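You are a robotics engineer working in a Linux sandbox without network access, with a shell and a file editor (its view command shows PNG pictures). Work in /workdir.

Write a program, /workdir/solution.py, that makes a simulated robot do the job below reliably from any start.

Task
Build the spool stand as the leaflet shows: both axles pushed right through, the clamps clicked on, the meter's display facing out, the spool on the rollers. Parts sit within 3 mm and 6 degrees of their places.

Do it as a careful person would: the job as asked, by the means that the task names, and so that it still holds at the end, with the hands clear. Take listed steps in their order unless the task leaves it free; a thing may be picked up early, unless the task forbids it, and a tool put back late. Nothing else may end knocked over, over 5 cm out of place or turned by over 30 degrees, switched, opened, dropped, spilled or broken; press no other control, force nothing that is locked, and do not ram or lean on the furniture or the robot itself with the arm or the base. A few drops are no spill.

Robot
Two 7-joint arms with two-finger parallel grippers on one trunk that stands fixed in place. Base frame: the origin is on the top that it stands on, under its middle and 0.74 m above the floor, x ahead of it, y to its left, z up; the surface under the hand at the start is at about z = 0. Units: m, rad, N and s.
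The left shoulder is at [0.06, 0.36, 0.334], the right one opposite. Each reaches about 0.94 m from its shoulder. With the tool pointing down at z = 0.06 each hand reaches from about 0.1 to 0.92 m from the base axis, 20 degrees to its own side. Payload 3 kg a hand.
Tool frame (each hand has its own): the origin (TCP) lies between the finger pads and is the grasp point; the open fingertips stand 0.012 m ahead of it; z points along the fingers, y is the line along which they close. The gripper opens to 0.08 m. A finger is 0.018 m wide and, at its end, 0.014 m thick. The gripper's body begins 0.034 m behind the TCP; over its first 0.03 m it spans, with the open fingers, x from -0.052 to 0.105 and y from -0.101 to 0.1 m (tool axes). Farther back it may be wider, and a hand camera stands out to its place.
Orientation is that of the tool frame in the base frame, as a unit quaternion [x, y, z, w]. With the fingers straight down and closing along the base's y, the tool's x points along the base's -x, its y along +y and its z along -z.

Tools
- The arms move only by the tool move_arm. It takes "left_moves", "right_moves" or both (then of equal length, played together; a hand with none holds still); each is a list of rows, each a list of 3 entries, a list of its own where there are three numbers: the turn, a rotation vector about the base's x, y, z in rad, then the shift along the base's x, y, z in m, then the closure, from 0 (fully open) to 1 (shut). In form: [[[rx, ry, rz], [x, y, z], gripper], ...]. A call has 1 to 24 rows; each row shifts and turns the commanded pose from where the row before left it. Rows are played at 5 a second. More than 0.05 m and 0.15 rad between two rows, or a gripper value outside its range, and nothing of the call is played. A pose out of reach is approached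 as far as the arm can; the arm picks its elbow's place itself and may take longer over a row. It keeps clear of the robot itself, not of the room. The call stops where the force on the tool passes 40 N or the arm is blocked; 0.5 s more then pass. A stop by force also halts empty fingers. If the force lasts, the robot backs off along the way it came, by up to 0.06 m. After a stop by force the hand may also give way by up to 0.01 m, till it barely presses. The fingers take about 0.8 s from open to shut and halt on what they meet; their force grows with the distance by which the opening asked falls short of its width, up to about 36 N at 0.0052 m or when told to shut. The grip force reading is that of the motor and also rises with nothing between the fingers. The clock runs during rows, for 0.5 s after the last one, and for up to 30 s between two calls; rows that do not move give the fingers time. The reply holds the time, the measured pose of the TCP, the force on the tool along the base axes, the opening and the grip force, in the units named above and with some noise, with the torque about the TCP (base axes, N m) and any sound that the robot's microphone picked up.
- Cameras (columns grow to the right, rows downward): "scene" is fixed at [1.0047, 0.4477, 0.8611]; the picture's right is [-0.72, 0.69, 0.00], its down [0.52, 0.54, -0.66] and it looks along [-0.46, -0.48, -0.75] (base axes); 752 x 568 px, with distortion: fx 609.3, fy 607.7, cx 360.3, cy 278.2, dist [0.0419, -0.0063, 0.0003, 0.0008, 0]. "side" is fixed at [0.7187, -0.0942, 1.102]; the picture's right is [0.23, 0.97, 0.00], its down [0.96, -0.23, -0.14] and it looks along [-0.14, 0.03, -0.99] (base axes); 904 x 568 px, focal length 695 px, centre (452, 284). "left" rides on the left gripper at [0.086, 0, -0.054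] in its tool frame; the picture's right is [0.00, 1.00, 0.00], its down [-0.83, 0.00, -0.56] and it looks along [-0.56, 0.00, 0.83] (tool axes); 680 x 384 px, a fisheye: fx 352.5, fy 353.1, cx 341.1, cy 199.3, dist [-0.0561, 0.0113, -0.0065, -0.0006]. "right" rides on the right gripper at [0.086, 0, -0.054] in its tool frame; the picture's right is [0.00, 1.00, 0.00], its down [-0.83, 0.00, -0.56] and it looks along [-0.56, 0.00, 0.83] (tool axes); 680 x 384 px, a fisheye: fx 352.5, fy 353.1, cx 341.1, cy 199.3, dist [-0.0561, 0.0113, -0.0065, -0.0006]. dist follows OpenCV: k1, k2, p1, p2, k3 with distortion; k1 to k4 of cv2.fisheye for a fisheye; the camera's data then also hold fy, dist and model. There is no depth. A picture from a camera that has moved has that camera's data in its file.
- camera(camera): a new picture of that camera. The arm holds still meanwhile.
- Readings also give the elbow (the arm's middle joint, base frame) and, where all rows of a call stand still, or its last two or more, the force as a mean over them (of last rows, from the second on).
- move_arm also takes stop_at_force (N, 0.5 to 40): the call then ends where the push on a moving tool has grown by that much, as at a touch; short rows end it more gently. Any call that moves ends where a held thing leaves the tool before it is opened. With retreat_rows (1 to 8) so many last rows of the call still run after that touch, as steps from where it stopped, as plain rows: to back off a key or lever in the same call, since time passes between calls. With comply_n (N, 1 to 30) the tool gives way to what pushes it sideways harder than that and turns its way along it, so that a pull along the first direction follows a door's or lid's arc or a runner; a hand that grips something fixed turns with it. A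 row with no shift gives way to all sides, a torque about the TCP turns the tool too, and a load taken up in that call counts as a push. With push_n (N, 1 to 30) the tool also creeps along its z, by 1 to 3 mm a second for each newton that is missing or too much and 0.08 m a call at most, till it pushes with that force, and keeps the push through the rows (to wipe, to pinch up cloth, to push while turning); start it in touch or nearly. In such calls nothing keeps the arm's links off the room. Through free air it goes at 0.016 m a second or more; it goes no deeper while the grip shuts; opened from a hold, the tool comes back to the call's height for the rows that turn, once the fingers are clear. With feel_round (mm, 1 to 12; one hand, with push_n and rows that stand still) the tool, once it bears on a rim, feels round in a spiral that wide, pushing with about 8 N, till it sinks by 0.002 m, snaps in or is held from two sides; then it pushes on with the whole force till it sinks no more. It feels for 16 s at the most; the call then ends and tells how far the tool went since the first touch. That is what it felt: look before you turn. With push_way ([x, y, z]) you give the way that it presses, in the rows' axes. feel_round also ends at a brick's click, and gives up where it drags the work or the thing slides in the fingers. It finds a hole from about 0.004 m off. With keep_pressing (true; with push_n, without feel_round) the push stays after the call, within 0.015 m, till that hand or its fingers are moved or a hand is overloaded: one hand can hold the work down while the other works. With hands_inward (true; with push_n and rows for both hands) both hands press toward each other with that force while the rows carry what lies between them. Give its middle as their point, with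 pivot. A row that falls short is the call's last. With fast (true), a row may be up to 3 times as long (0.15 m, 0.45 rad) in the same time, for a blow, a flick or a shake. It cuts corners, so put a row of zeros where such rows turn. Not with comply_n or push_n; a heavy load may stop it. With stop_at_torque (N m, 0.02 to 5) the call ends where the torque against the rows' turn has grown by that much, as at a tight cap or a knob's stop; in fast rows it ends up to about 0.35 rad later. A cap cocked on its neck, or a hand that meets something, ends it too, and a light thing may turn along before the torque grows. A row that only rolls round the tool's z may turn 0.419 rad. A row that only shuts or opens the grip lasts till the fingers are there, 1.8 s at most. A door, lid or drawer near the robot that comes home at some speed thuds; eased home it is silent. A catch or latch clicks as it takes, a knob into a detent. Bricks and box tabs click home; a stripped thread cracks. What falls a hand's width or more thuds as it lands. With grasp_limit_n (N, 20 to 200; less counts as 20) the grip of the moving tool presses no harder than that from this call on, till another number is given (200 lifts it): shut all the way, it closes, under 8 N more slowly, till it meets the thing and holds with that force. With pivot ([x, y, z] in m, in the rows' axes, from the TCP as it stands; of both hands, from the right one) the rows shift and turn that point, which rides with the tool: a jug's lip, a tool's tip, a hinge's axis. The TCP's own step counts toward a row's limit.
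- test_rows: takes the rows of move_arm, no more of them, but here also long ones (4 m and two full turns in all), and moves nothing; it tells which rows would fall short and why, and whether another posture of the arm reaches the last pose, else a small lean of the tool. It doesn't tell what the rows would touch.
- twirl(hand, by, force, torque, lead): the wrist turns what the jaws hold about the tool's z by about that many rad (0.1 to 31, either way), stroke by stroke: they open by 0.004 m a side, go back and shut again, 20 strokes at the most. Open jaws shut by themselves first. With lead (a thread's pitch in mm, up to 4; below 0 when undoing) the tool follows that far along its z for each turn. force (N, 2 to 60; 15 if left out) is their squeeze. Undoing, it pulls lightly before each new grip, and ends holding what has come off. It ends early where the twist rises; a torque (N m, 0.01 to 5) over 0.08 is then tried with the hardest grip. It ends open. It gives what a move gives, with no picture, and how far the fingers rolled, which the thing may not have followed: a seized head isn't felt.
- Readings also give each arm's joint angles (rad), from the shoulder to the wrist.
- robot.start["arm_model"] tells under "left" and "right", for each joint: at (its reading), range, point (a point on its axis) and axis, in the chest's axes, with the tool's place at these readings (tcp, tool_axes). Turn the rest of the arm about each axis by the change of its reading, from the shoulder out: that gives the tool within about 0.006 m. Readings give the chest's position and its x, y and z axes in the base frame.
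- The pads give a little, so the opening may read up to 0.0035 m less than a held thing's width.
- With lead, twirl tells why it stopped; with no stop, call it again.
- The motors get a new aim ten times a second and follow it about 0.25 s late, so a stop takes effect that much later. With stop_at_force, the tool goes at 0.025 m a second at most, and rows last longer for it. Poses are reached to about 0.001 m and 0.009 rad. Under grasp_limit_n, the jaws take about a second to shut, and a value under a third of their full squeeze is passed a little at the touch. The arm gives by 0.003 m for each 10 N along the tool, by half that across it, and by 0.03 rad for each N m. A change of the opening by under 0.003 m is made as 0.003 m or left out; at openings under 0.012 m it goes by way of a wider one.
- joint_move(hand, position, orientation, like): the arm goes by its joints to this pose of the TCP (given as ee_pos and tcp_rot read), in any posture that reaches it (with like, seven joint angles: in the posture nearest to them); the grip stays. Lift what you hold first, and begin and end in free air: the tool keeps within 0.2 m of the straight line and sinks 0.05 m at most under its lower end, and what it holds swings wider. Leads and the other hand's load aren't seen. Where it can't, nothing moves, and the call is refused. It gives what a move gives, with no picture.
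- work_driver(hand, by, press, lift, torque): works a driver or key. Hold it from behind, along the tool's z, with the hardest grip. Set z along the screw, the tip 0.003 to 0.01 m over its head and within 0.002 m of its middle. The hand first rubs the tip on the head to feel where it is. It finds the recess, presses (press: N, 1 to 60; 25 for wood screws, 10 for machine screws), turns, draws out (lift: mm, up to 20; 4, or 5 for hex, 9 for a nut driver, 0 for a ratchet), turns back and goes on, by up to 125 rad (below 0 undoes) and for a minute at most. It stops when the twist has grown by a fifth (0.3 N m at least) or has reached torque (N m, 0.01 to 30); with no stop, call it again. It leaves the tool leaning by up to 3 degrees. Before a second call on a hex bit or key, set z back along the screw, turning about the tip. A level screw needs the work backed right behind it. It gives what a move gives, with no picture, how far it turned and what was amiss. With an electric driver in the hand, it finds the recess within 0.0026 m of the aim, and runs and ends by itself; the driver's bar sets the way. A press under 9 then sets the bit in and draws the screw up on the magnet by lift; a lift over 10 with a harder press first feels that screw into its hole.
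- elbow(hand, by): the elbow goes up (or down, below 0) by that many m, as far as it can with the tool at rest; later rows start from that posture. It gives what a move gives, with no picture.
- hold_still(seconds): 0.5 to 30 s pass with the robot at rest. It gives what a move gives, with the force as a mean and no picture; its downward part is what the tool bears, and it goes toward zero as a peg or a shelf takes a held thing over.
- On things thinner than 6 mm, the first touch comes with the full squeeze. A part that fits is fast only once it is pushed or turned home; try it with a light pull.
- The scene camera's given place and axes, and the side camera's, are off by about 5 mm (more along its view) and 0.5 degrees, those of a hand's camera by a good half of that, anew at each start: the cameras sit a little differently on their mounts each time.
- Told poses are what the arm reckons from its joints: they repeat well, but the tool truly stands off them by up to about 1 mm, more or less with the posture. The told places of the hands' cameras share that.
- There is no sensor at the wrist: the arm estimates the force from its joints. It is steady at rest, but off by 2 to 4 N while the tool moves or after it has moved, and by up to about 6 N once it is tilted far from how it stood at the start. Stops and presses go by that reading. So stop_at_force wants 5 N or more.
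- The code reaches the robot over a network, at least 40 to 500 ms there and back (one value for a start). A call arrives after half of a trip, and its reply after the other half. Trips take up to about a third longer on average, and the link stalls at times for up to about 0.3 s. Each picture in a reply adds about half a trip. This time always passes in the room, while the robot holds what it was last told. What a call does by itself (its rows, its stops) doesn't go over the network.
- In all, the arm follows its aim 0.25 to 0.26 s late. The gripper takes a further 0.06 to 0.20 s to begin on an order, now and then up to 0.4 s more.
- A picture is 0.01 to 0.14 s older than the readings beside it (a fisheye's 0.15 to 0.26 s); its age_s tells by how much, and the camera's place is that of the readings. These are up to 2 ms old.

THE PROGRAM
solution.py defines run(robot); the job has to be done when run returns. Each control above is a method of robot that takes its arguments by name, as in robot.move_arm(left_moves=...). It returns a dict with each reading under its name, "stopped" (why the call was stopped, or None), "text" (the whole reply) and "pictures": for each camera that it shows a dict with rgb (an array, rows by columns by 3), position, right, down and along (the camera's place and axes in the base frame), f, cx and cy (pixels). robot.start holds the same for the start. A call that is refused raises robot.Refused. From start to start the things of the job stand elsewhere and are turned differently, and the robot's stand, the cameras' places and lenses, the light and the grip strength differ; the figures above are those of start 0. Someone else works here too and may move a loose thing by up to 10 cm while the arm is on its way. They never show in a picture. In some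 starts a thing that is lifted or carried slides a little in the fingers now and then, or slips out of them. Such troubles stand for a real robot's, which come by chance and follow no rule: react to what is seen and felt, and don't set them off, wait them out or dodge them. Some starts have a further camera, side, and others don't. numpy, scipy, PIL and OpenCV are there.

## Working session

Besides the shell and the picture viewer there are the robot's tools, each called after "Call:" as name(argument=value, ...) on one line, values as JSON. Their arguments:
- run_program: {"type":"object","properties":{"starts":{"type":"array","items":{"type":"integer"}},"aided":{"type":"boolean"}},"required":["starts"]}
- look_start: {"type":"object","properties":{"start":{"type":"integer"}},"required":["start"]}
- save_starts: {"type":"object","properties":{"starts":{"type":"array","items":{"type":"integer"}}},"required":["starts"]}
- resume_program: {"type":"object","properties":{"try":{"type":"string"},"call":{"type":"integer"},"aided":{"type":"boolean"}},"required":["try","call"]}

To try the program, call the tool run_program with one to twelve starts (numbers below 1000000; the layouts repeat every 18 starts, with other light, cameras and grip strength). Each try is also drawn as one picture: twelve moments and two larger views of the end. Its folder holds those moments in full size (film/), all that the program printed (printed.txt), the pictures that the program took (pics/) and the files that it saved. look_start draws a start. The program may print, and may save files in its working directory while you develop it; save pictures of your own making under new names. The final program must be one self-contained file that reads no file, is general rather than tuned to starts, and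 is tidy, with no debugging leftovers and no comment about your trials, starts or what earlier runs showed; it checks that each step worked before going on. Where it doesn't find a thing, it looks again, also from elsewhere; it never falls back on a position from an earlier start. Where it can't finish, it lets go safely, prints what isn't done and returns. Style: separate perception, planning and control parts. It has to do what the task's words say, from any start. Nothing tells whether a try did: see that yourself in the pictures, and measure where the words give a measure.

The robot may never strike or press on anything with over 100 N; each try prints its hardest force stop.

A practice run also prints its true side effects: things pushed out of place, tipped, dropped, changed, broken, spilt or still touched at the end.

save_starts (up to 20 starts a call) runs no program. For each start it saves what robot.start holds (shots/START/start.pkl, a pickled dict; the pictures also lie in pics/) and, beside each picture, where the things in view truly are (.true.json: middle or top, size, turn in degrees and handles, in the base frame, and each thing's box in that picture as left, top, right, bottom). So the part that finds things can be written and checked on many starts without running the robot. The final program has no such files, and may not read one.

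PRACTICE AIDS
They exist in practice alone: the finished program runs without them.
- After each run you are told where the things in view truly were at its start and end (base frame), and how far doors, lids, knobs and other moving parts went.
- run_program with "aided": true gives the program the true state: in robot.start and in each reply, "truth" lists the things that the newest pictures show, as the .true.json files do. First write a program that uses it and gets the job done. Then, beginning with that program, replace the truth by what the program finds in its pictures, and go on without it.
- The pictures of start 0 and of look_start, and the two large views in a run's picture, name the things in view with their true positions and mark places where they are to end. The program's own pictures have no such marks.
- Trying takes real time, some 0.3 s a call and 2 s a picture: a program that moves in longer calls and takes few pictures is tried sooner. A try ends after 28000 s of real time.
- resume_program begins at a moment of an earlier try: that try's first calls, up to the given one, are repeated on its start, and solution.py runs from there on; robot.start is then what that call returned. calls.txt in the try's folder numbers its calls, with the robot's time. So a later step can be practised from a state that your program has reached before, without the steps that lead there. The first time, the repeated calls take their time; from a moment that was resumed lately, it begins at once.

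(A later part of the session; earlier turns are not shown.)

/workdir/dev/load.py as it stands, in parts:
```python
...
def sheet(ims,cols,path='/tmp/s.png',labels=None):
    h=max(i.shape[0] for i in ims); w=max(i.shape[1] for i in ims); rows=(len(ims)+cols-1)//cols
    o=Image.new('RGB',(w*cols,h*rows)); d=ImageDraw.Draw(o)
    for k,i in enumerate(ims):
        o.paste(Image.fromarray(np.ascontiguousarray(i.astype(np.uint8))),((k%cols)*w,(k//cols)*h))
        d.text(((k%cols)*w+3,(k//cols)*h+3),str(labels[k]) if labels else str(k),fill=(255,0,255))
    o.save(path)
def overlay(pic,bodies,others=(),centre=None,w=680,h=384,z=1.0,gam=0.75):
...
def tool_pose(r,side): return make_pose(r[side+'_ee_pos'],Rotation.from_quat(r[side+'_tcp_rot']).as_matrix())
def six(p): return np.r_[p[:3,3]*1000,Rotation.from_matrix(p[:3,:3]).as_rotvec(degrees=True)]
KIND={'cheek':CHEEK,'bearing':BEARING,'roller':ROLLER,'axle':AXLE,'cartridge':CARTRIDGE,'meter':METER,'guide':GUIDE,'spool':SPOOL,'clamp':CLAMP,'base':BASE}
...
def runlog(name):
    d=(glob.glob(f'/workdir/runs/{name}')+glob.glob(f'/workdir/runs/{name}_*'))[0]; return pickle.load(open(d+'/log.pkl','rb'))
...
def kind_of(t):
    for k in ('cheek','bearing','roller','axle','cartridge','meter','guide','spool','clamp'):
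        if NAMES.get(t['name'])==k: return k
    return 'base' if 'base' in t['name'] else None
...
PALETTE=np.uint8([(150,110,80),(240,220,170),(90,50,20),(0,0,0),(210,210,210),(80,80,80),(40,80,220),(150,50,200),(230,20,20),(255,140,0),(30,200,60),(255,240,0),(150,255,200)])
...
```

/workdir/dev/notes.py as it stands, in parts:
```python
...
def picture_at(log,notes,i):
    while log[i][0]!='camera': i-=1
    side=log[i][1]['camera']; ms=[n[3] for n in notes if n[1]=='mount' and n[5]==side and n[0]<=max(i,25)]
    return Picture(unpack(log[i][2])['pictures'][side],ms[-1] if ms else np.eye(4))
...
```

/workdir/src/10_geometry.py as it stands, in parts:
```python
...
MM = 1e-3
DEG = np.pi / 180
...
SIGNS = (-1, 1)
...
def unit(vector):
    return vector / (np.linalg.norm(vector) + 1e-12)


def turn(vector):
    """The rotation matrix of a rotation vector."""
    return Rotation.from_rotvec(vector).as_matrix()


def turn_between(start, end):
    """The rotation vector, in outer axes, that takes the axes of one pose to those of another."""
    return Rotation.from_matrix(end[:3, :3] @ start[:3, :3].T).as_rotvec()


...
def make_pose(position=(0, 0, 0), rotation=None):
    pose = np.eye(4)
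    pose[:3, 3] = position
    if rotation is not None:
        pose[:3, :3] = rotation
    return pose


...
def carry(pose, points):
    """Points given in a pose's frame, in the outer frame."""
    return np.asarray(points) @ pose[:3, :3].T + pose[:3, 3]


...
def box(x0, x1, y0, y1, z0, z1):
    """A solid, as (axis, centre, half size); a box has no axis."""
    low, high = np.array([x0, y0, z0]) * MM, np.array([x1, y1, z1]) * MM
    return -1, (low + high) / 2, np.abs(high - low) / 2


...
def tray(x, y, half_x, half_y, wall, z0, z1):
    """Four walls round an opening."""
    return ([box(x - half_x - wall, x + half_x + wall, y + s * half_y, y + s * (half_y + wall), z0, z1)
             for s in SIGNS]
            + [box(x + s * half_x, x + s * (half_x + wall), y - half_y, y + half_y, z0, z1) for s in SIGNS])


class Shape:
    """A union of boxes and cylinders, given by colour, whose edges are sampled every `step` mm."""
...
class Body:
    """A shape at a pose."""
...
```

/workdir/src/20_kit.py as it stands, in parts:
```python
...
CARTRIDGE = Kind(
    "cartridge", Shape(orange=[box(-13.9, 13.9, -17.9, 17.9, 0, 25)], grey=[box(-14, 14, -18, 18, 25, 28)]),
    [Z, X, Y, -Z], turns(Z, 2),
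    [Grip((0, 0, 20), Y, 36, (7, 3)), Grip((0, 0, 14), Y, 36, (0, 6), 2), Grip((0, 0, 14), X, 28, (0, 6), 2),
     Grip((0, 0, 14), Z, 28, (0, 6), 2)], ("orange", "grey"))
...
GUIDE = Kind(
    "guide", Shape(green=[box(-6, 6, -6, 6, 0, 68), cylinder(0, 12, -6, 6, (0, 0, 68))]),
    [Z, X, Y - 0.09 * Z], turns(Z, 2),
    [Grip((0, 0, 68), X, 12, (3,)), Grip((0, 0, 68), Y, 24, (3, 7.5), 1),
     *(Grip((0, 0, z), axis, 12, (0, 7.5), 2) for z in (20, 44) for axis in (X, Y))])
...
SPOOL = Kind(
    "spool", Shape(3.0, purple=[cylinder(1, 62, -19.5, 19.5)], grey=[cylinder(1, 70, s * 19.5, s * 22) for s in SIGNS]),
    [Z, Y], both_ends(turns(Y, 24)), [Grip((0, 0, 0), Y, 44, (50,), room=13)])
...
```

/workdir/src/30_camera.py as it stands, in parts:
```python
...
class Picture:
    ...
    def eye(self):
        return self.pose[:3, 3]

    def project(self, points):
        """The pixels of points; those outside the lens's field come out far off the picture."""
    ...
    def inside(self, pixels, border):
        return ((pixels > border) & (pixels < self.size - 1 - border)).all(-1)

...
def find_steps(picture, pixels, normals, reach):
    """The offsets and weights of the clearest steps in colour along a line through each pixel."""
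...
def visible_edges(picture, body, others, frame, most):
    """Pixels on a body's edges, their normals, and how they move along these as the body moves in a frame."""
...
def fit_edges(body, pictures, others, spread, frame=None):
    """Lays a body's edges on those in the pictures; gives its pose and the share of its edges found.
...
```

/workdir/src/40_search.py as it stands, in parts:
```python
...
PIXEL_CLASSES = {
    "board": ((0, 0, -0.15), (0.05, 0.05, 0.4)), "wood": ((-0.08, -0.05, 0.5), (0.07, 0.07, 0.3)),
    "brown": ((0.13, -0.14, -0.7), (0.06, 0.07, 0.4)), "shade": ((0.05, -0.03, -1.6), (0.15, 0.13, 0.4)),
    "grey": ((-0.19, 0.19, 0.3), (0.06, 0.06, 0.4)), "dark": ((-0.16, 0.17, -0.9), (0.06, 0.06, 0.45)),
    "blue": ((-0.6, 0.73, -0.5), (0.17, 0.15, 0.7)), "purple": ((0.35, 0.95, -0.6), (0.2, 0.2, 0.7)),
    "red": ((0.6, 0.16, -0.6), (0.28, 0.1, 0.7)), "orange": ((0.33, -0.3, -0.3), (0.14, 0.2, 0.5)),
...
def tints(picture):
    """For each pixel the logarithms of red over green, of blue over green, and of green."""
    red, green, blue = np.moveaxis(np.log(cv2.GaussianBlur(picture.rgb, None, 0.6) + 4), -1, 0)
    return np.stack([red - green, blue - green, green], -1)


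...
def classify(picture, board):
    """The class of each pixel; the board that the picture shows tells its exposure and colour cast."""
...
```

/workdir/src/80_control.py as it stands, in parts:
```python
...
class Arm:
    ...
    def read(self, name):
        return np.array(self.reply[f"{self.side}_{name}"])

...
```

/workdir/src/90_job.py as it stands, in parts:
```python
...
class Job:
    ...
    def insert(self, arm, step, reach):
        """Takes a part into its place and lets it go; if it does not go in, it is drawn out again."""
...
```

View /tmp/s.png

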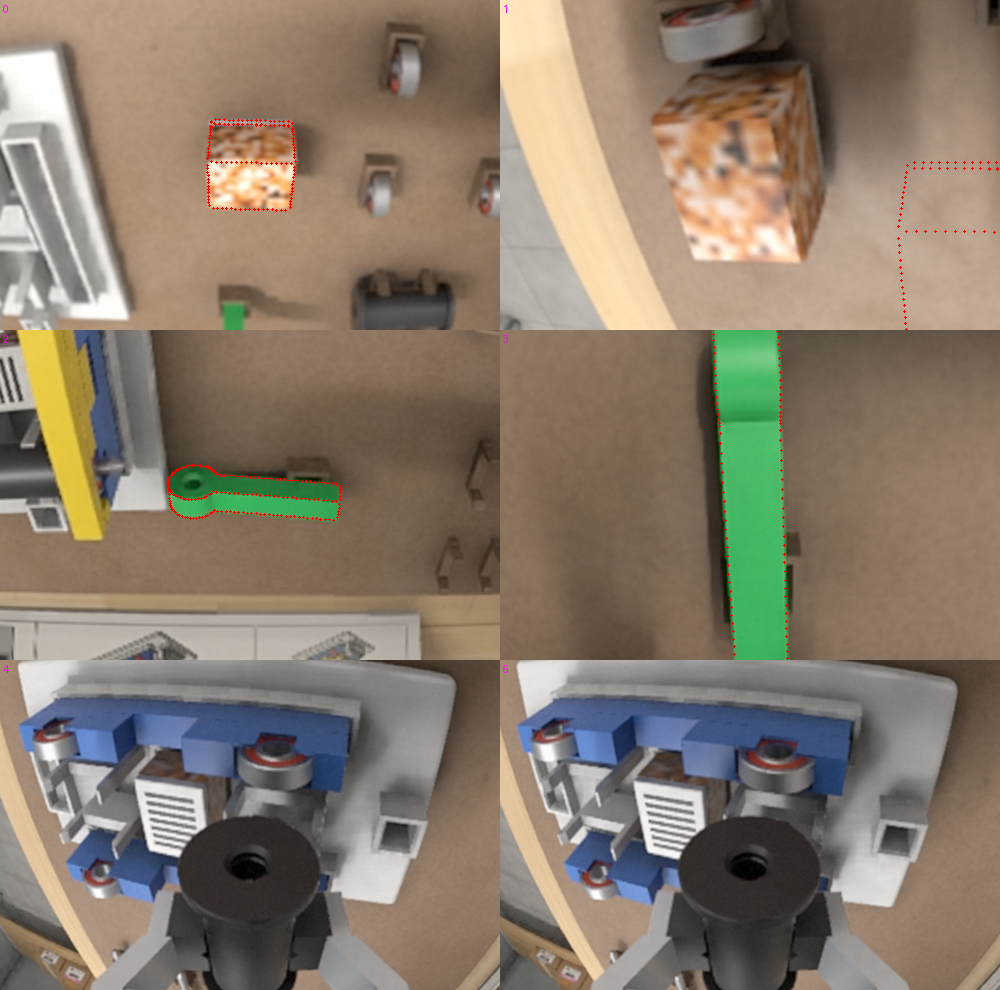

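```bash
cd /workdir; export OMP_NUM_THREADS=1; cat > dev/inhand.py <<'E'
"""inhand.py RUN.. : in-hand estimates against the truth, in the tool frame (x, z, pitch)"""
import sys; sys.path.insert(0,'/workdir/dev')
from load import *
def tool_at(log,i):
    s=log[i][1]['camera']
    while log[i][0]!='move_arm': i-=1
    return tool_pose(log[i][2],s)
def true_of(log,i,kind,pose):
    m=carry(pose,KIND[kind].shape.middle); T=[t for t in (log[i][2].get('truth') or []) if kind_of(t)==kind]
    return min(T,key=lambda t:np.linalg.norm(np.array(t['centre'])-m)) if T else None
def tilt_of(kind,pose): return np.degrees(np.arccos(np.clip(pose[2,1 if kind in('roller','axle','bearing','spool') else 2],-1,1)))
if __name__=='__main__':
  for run in sys.argv[1:]:
    log,notes=runlog(run); last=None
    for i,what,kind,pose,a,b in notes:
        if what=='push': last='push'
        if what=='confirm': last=None
        if what!='held' : continue
        if last=='push': last='after'; continue
        tool=tool_at(log,i); t=true_of(log,i,kind,pose)
        if not t: continue
        ns=[n for n in notes if n[0]==i and n[1]=='load']
        def e(p):
            d=tool[:3,:3].T@(carry(p,KIND[kind].shape.middle)-t['centre'])*1000; return '%4.1f %4.1f %4.1f p%5.1f'%(*d,np.degrees(turn_between(pose,p)@tool[:3,1]))
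        print(i,kind[:4],log[i][1]['camera'][0],'tilt',t['tilt'],'%.0f'%tilt_of(kind,pose),'|',e(pose)[:14],*['| %s %.2f %.2f'%(e(n[3]),n[4],n[5]) for n in ns[:2]],'SLID' if a else '')
E
python dev/inhand.py 021_start4; python dev/notes.py 021_start4 stand | awk 'NR%5==0' | cut -c1-70
```

```text
28 cart r tilt 1 1 |  0.6  0.4 -0.4 |  0.9  0.4 -9.1 p  1.4 0.47 0.02 |  0.6  0.4 -0.4 p  0.0 0.92 0.43 SLID
30 cart r tilt 1 0 |  0.1 -0.1 -0.9 |  0.1 -0.3 -1.4 p -1.2 0.75 0.58 |  1.4 -0.2 -3.3 p -2.9 0.79 0.53 
50 chee r tilt 1 0 | -0.3  0.1  0.8 | -0.5  0.3  0.2 p -0.7 0.56 0.95 |  1.0  0.2 -1.4 p  0.3 0.61 1.00 
69 chee r tilt 2 0 |  1.0 -0.4  1.0 |  0.9 -0.0 -0.1 p -0.0 0.61 0.98 |  1.3 -0.0 -0.8 p  0.4 0.63 0.95 
86 bear r tilt 89 90 | -1.0  0.2  0.9 | -0.9  0.4  0.8 p  0.0 0.95 0.81 | -0.7  0.4  0.6 p  0.1 0.95 0.81 
106 bear r tilt 91 90 | -0.0  0.6 -0.3 |  0.0  0.4 -0.6 p  0.0 1.00 0.79 |  0.6  0.4 -1.1 p  0.2 0.96 0.78 
128 bear r tilt 91 90 | -0.1  0.3  0.0 | -0.2  0.1 -0.3 p -0.0 0.97 0.87 |  0.3  0.1 -0.8 p  0.1 0.97 0.85 
147 bear r tilt 91 90 | -0.7 -0.3  1.0 | -0.9 -0.3  0.5 p -0.0 0.96 0.82 | -0.3 -0.3 -0.1 p  0.1 0.95 0.81 
166 roll r tilt 90 90 | -0.4  0.5  0.7 |  0.4  0.7 -0.6 p  0.5 0.73 0.99 |  0.7  0.8 -1.0 p  0.2 0.79 0.98 
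222 roll l tilt 90 90 | -1.9  0.6  1.2 | -1.4  1.0 -0.2 p  0.7 0.87 0.99 | -1.2  0.9 -0.4 p  0.6 0.85 0.98 
245 axle l tilt 163 163 | -1.1  0.3  2.0 | -1.4  1.0  1.9 p -0.7 0.76 1.17 | -0.6  1.0  0.1 p -1.5 0.80 1.18 
258 axle r tilt 89 90 |  1.8  0.4 -2.3 |  1.8  1.1 -3.5 p  1.2 0.77 1.03 |  0.2  1.0 -3.6 p  2.5 0.81 1.03 
280 axle l tilt 90 90 | -0.5 -0.4  0.7 | -1.6  0.0 -0.9 p -0.0 0.63 1.47 | -5.2  0.5 -1.0 p -3.3 0.82 1.50 
311 clam r tilt 0 0 | -0.7 -0.3 -3.2 |  0.6 -0.2 -1.7 p -0.3 0.89 0.91 |  0.8 -0.2 -0.6 p  0.8 1.00 0.92 
343 clam l tilt 1 0 | -0.5 -0.4  1.4 |  0.1  1.1  0.2 p  0.6 0.99 0.99 |  0.2  1.1 -0.3 p  0.4 1.00 0.99 
50 stand base [498.9 -10.1   8.7  -0.2  -0.1  -0.4] 0.79 0 
75 stand base [499.2 -10.1   8.6  -0.1  -0.   -0.3] 0.78 0 
110 stand base [498.7 -10.    8.7  -0.1  -0.   -0.4] 0.73 0 
147 stand base [499.2 -10.1   8.5  -0.1  -0.   -0.3] 0.78 0 
179 stand base [499.5 -11.    8.7   0.3  -0.2  -0.4] 0.76 0 
208 stand base [499.6 -11.1   8.6   0.3  -0.2  -0.4] 0.80 0 
258 stand base [499.5 -11.4   9.2   0.   -0.1  -0.3] 0.80 0 
291 stand base [499.7 -10.8   9.1  -0.1   0.   -0.7] 0.80 0 
330 stand base [498.9 -10.4   8.8  -0.1  -0.   -0.3] 0.78 0 
```

```bash
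cd /workdir; export OMP_NUM_THREADS=1; cat > /tmp/c.py <<'E'
import sys; sys.path.insert(0,'/workdir/dev')
from load import *
from notes import picture_at
log,notes=runlog('021_start4')
idx=[i for i,c in enumerate(log) if c[0]=='camera']
pics={i:picture_at(log,notes,i) for i in idx if i>160}
print(six([n for n in notes if n[1]=='state'][0][5]['board']))
B=make_pose((0.48,-0.010,0))
spots={'cheek':(70,-333,165),'bearing':(40,-195,165),'roller':(-50,-225,220),'cart':(90,-125,165),'guide':(-60,-125,363),'clamp':(-85,-333,345),'axle':(55,232,275),'spool':(-70,330,0)}
ims=[];labs=[]
for name,(x,y,after) in spots.items():
    c=carry(B,np.array([x,y,12])*MM)
    ok=[(np.linalg.norm(p.eye-c),i) for i,p in pics.items() if i>after and p.inside(p.project(c),45) and p.project(c)[1]<290]
    ok.sort(); ch=[]
    for d,i in ok:
        if all(unit(pics[i].eye-c)@unit(pics[j].eye-c)<0.85 for j in ch): ch.append(i)
    for i in ch[:2]:
        d=np.linalg.norm(pics[i].eye-c); size={'cheek':.16,'clamp':.16,'spool':.16,'axle':.13,'roller':.08}.get(name,.06)
        ims.append(overlay(pics[i],[],centre=c,w=330,h=300,z=300/(352*size/d),gam=0.6)); labs.append(f'{name} {i}')
sheet(ims,4,labels=labs)
E
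python /tmp/c.py
```

```text
[476.73  -6.54   0.02  -0.    -0.    -0.27]
```

View /tmp/s.png

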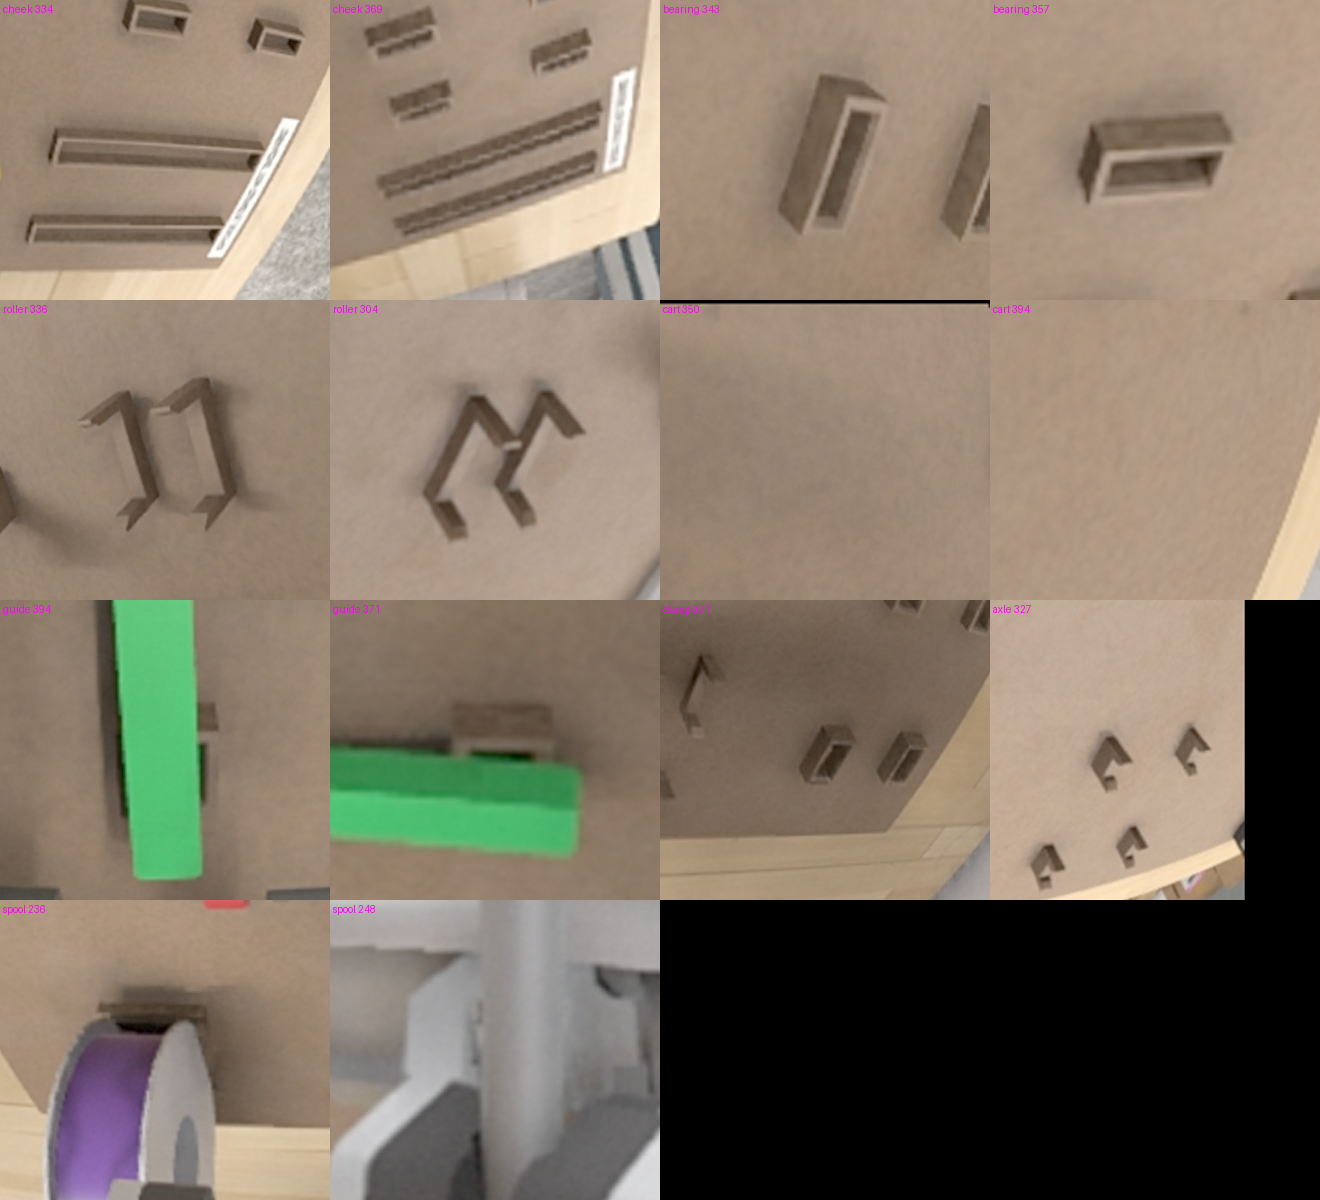

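```bash
cd /workdir; export OMP_NUM_THREADS=1; cat > /tmp/d.py <<'E'
import sys; sys.path.insert(0,'/workdir/dev')
from load import *
from notes import picture_at
log,notes=runlog('021_start4')
idx=[i for i,c in enumerate(log) if c[0]=='camera']
pics={i:picture_at(log,notes,i) for i in idx}
B=make_pose((0.48,-0.010,0))
def fork(y0,y1,inner,wall,thick,seat,top):
    return [b for y in (y0,y1) for b in (box(-inner,inner,y-thick,y+thick,8,seat),*(box(s*inner,s*(inner+wall),y-thick,y+thick,8,top) for s in SIGNS))]
T=lambda hx,hy,w,top: tray(0,0,hx,hy,w,8,top)
J={'cheek':((70,-333),90,T,[61,7,2,20]),'bearing':((40,-195),165,T,[11.7,4.3,2,19]),'roller':((-50,-225),220,fork,[-12,12,12.7,2,2.5,14,28]),
   'clamp':((-85,-333),345,T,[13,7,2,19]),'axle':((55,232),275,fork,[-30,25,4.5,2,2.5,17,25]),'guide':((-60,-125),0,T,[7,7,2,22]),'spool':((-70,330),0,T,[60,24,3,30])}
ims=[];labs=[]
for name,((x,y),after,f,d) in J.items():
    pose=B@make_pose(np.array([x,y,0])*MM); c=carry(pose,(0,0,0.015)); d=np.array(d,float)
    ok=sorted((np.linalg.norm(p.eye-c),i) for i,p in pics.items() if i>after and p.inside(p.project(c),45) and p.project(c)[1]<290); ch=[]
    for _,i in ok:
        if all(unit(pics[i].eye-c)@unit(pics[j].eye-c)<0.95 for j in ch) and i!=248: ch.append(i)
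    ch=ch[:7]; poses={i:pose for i in ch}
    def others(i):
        k={'guide':GUIDE,'spool':SPOOL}.get(name)
        return [] if k is None else [Body(k.shape,B@make_pose(np.array([x,y,8 if k is GUIDE else 80])*MM))] if i<360 or k is SPOOL else []
    def score(d):
        sh=Shape(1.5,anything=f(*d)); s=[]
        for i in ch:
            px,n,_=visible_edges(pics[i],Body(sh,poses[i]),others(i),np.eye(4),300)
            if len(px):
                o,w=find_steps(pics[i],px,n,4); s.append((w*np.exp(-0.5*(o/0.9)**2)).max(0).mean())
        return np.mean(s)
    for rnd,span in enumerate((8,4,2,1)):
        for k in range(len(d)):
            vs=[v for v in d[k]+np.linspace(-1,1,9)*span*(0.25 if abs(d[k])<4 else 2.5 if name=='spool' and k!=1 else 1)]
            d[k]=vs[int(np.argmax([score(np.r_[d[:k],v,d[k+1:]]) for v in vs]))]
        if rnd: poses={i:fit_edges(Body(Shape(1.5,anything=f(*d)),pose),[pics[i]],others(i),(1,1,.3,.05,.05,.2))[0] for i in ch}
    print(name,d,'%.2f'%score(d),np.mean([(poses[i]-pose)[:3,3] for i in ch],0)*1000,ch)
    for i in ch[:2]:
        r=np.linalg.norm(pics[i].eye-c); size={'cheek':.16,'spool':.18,'axle':.1,'roller':.08}.get(name,.05)
        ims.append(overlay(pics[i],[Body(Shape(1.5,anything=f(*d)),poses[i])],others(i),centre=c,w=300,h=250,z=250/(352*size/r),gam=0.6)); labs.append(f'{name} {i}')
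sheet(ims,4,labels=labs)
E
time python /tmp/d.py
```

```text
cheek [54.    0.25 -0.75  8.  ] nan [0. 0. 0.] [140, 118, 99, 116, 138, 369]
bearing [4.7  0.55 0.   4.  ] nan [0. 0. 0.] [343, 357, 369]
roller [-14.25  14.25  12.7    3.25   2.19   8.75  23.25] 0.49 [-0.33 -0.45  0.04] [336, 304, 343, 371, 295, 366, 369]
clamp [6.   2.25 0.   4.  ] nan [0. 0. 0.] [371]
axle [-32.    26.     4.5    2.62   2.75  17.    22.75] 0.66 [0.39 0.37 0.08] [327]
guide [ 2.25  2.25 -0.25  8.  ] nan [0. 0. 0.] [394, 133, 353, 355, 157, 211, 97]
spool [45.  20.   2.5 35. ] 0.38 [ 0.32 -1.13 -0.08] [236, 6, 4, 2]
numpy/_core/fromnumeric.py:3860: RuntimeWarning: Mean of empty slice.
  return _methods._mean(a, axis=axis, dtype=dtype,
numpy/_core/_methods.py:144: RuntimeWarning: invalid value encountered in scalar divide
  ret = ret.dtype.type(ret / rcount)

real	0m24.191s
user	0m23.484s
sys	0m0.346s
```

View /tmp/s.png

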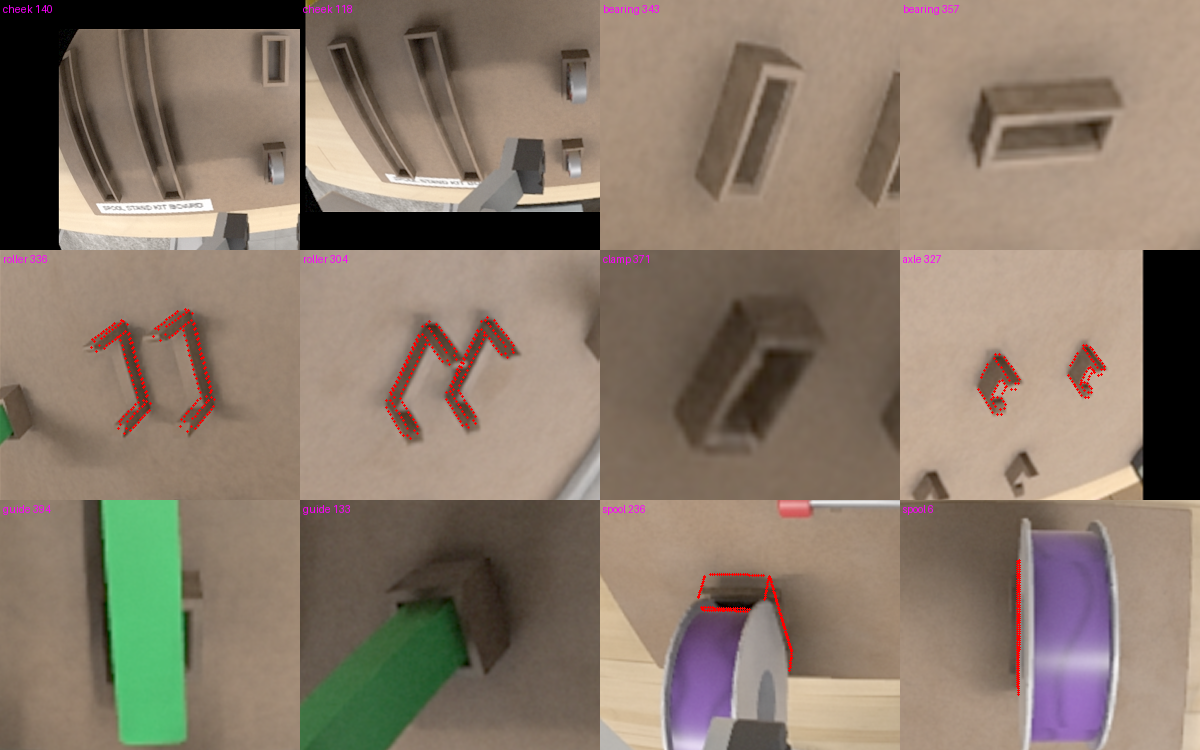

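```bash
cd /workdir; export OMP_NUM_THREADS=1; python - <<'E'
s=open('/tmp/d.py').read()
s=s.replace("return np.mean(s)","return np.mean(s) if len(s)==len(ch) else 0")
s=s.replace("enumerate((8,4,2,1))","enumerate((4,2,1,1))")
s=s.replace("*(0.25 if abs(d[k])<4 else 2.5 if name=='spool' and k!=1 else 1)]","*(0.15 if abs(d[k])<8 else 3 if name=='spool' and k!=1 else 1 if k==len(d)-1 else 0.4)]")
s=s.replace("[-12,12,12.7,2,2.5,14,28]","[-14,14,12.7,3,2.5,14,26]").replace("[-30,25,4.5,2,2.5,17,25]","[-32,26,4.5,2.6,2.75,17,23]").replace("[60,24,3,30]","[45,24,3,20]")
s=s.replace("0.95 for j in ch) and i!=248","0.97 for j in ch) and i not in (248,369)")
open('/tmp/d.py','w').write(s)
E
time python /tmp/d.py
```

```text
cheek [61.7   6.85  1.85 16.5 ] 0.47 [-0.36 -1.07 -0.09] [140, 118, 99, 116, 138]
bearing [12.5  3.7  2.  18. ] 0.62 [-0.28 -0.54  0.01] [343, 357, 366]
roller [-14.8   13.3   12.5    3.41   2.39  14.3   23.25] 0.53 [-0.34 -0.29  0.08] [336, 304, 343, 371, 295, 366]
clamp [12.7   7.98  0.8  18.75] 0.63 [ 0.86 -0.85  0.03] [371]
axle [-32.1   25.8    4.5    2.6    2.83  17.2   23.25] 0.67 [0.27 0.39 0.07] [327]
guide [ 6.33  6.89  1.55 20.75] 0.34 [ 0.22  0.05 -0.01] [394, 133, 28, 353, 371, 157, 366]
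spool [30.75 23.7   3.75 21.5 ] 0.52 [ 0.91  1.11 -0.03] [236, 6, 4, 2]
real	0m28.618s
user	0m27.590s
sys	0m0.370s
```

View /tmp/s.png

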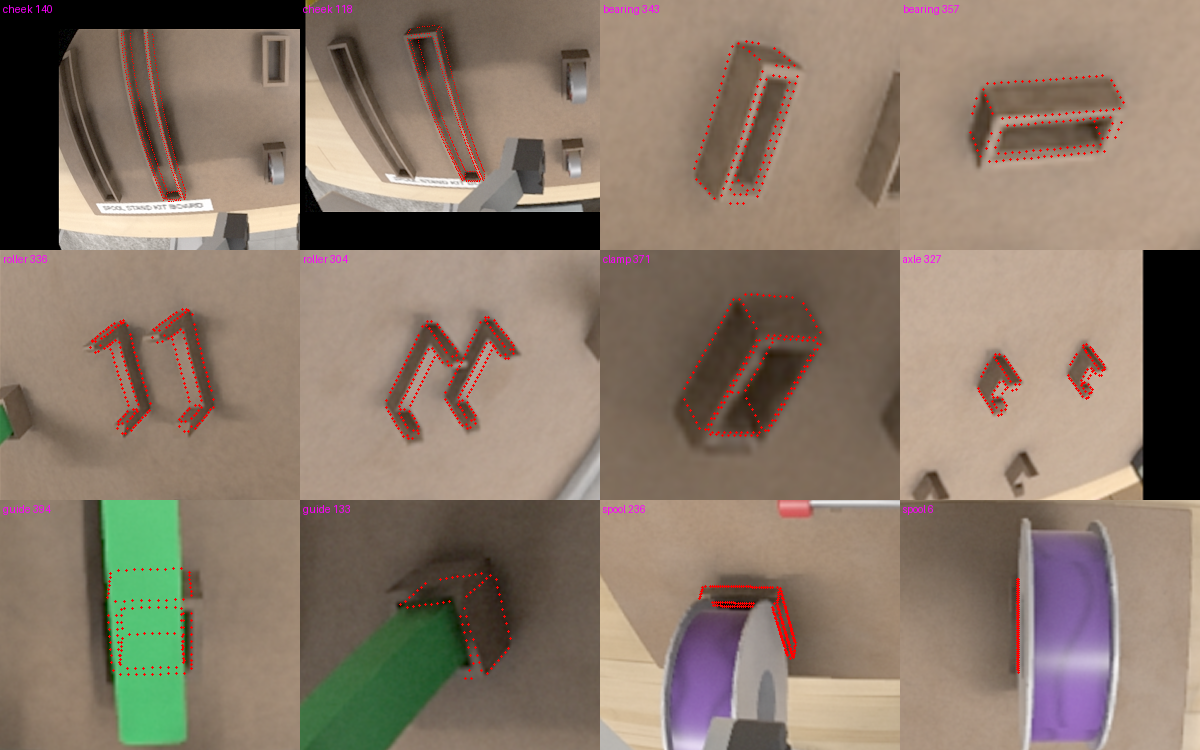

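```bash
cd /workdir; export OMP_NUM_THREADS=1; cat > /tmp/e.py <<'E'
import sys; sys.path.insert(0,'/workdir/dev')
from load import *
from notes import picture_at
B=make_pose((0.48,-0.010,0)); names=list(PIXEL_CLASSES); ims=[]
log,notes=runlog('021_start0')
for i in [i for i,c in enumerate(log) if c[0]=='camera' and 18<i<75]:
    T=[t for t in log[i][2]['truth'] if kind_of(t)=='cartridge']
    if not T: continue
    t=T[0]; p=picture_at(log,notes,i); p.classes=classify(p,B)
    R=turn((t['yaw']+90)*DEG*Z)@turn(t['tilt']*DEG*X); b=Body(CARTRIDGE.shape,make_pose(t['centre']-R@CARTRIDGE.shape.middle,R))
    m=np.zeros(p.classes.shape,np.uint8); px=p.project(carry(b.pose,b.shape.wires[0]))
    if px.min()<-900: continue
    cv2.fillConvexPoly(m,cv2.convexHull(px.astype(np.int32)),1); m=cv2.erode(m,np.ones((5,5)))>0
    if m.sum()<50: continue
    h=np.bincount(p.classes[m],minlength=len(names))/m.sum(); print(i,m.sum(),{names[k]:round(h[k],2) for k in np.argsort(-h)[:6] if h[k]>.02})
E
python /tmp/e.py | sed 's/np.float64//g'
```

```text
19 2146 {'grey': (0.63), 'brown': (0.17), 'orange': (0.15), 'board': (0.04)}
21 7786 {'grey': (0.54), 'orange': (0.22), 'brown': (0.11), 'dark': (0.08), 'board': (0.06)}
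29 1559 {'brown': (0.46), 'board': (0.34), 'orange': (0.19)}
32 2262 {'orange': (0.3), 'brown': (0.25), 'wood': (0.24), 'board': (0.16), 'grey': (0.06)}
34 2579 {'orange': (0.3), 'wood': (0.26), 'brown': (0.22), 'board': (0.15), 'grey': (0.08)}
36 10034 {'brown': (0.35), 'board': (0.29), 'orange': (0.22), 'wood': (0.07), 'grey': (0.06)}
38 1532 {'wood': (0.3), 'brown': (0.27), 'orange': (0.2), 'board': (0.16), 'grey': (0.07)}
41 1548 {'orange': (0.29), 'brown': (0.28), 'wood': (0.27), 'board': (0.13), 'grey': (0.03)}
43 581 {'brown': (0.42), 'orange': (0.24), 'wood': (0.21), 'board': (0.12)}
45 487 {'brown': (0.47), 'board': (0.25), 'orange': (0.21), 'wood': (0.07)}
47 315 {'brown': (0.51), 'wood': (0.2), 'board': (0.16), 'orange': (0.13)}
49 217 {'brown': (0.53), 'board': (0.26), 'wood': (0.13), 'orange': (0.09)}
52 629 {'wood': (0.34), 'brown': (0.27), 'board': (0.21), 'orange': (0.16), 'shade': (0.02)}
54 639 {'wood': (0.4), 'brown': (0.3), 'orange': (0.14), 'board': (0.12), 'grey': (0.04)}
56 697 {'wood': (0.49), 'board': (0.24), 'brown': (0.17), 'grey': (0.07), 'orange': (0.02)}
58 663 {'brown': (0.38), 'wood': (0.3), 'orange': (0.19), 'board': (0.13)}
69 1636 {'wood': (0.32), 'brown': (0.3), 'orange': (0.17), 'board': (0.16), 'grey': (0.06)}
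71 1422 {'wood': (0.35), 'brown': (0.27), 'board': (0.14), 'orange': (0.14), 'grey': (0.09)}
```

```bash
cd /workdir; export OMP_NUM_THREADS=1; cat > /tmp/f.py <<'E'
import sys; sys.path.insert(0,'/workdir/dev')
from load import *
from notes import picture_at
B=make_pose((0.48,-0.010,0)); names=list(PIXEL_CLASSES); ims=[]
log,notes=runlog('021_start0')
for i in (34,36,45,56):
    t=[t for t in log[i][2]['truth'] if kind_of(t)=='cartridge'][0]
    p=picture_at(log,notes,i); c=classify(p,B); tint=tints(p)
    warm=np.float32(np.isin(c,[names.index(n) for n in('board','wood','brown','orange')]))
    ch=tint[...,0]-tint[...,1]; bl=lambda x:cv2.GaussianBlur(x*warm,None,2.5)/(cv2.GaussianBlur(warm,None,2.5)+1e-3)
    sd=np.sqrt(np.maximum(bl(ch*ch)-bl(ch)**2,0))*warm
    m=cv2.morphologyEx(np.uint8(sd>0.075),cv2.MORPH_CLOSE,np.ones((3,3))); m=cv2.morphologyEx(m,cv2.MORPH_OPEN,np.ones((7,7)))>0
    o=PALETTE[c]; o[m]=(255,140,0)
    ims+=[cv2.resize(x,None,fx=.65,fy=.65,interpolation=cv2.INTER_AREA) for x in (p.rgb,np.dstack([np.clip(sd*1500,0,255)]*3),o)]
sheet(ims,3)
E
python /tmp/f.py
```

```text
(no output)
```

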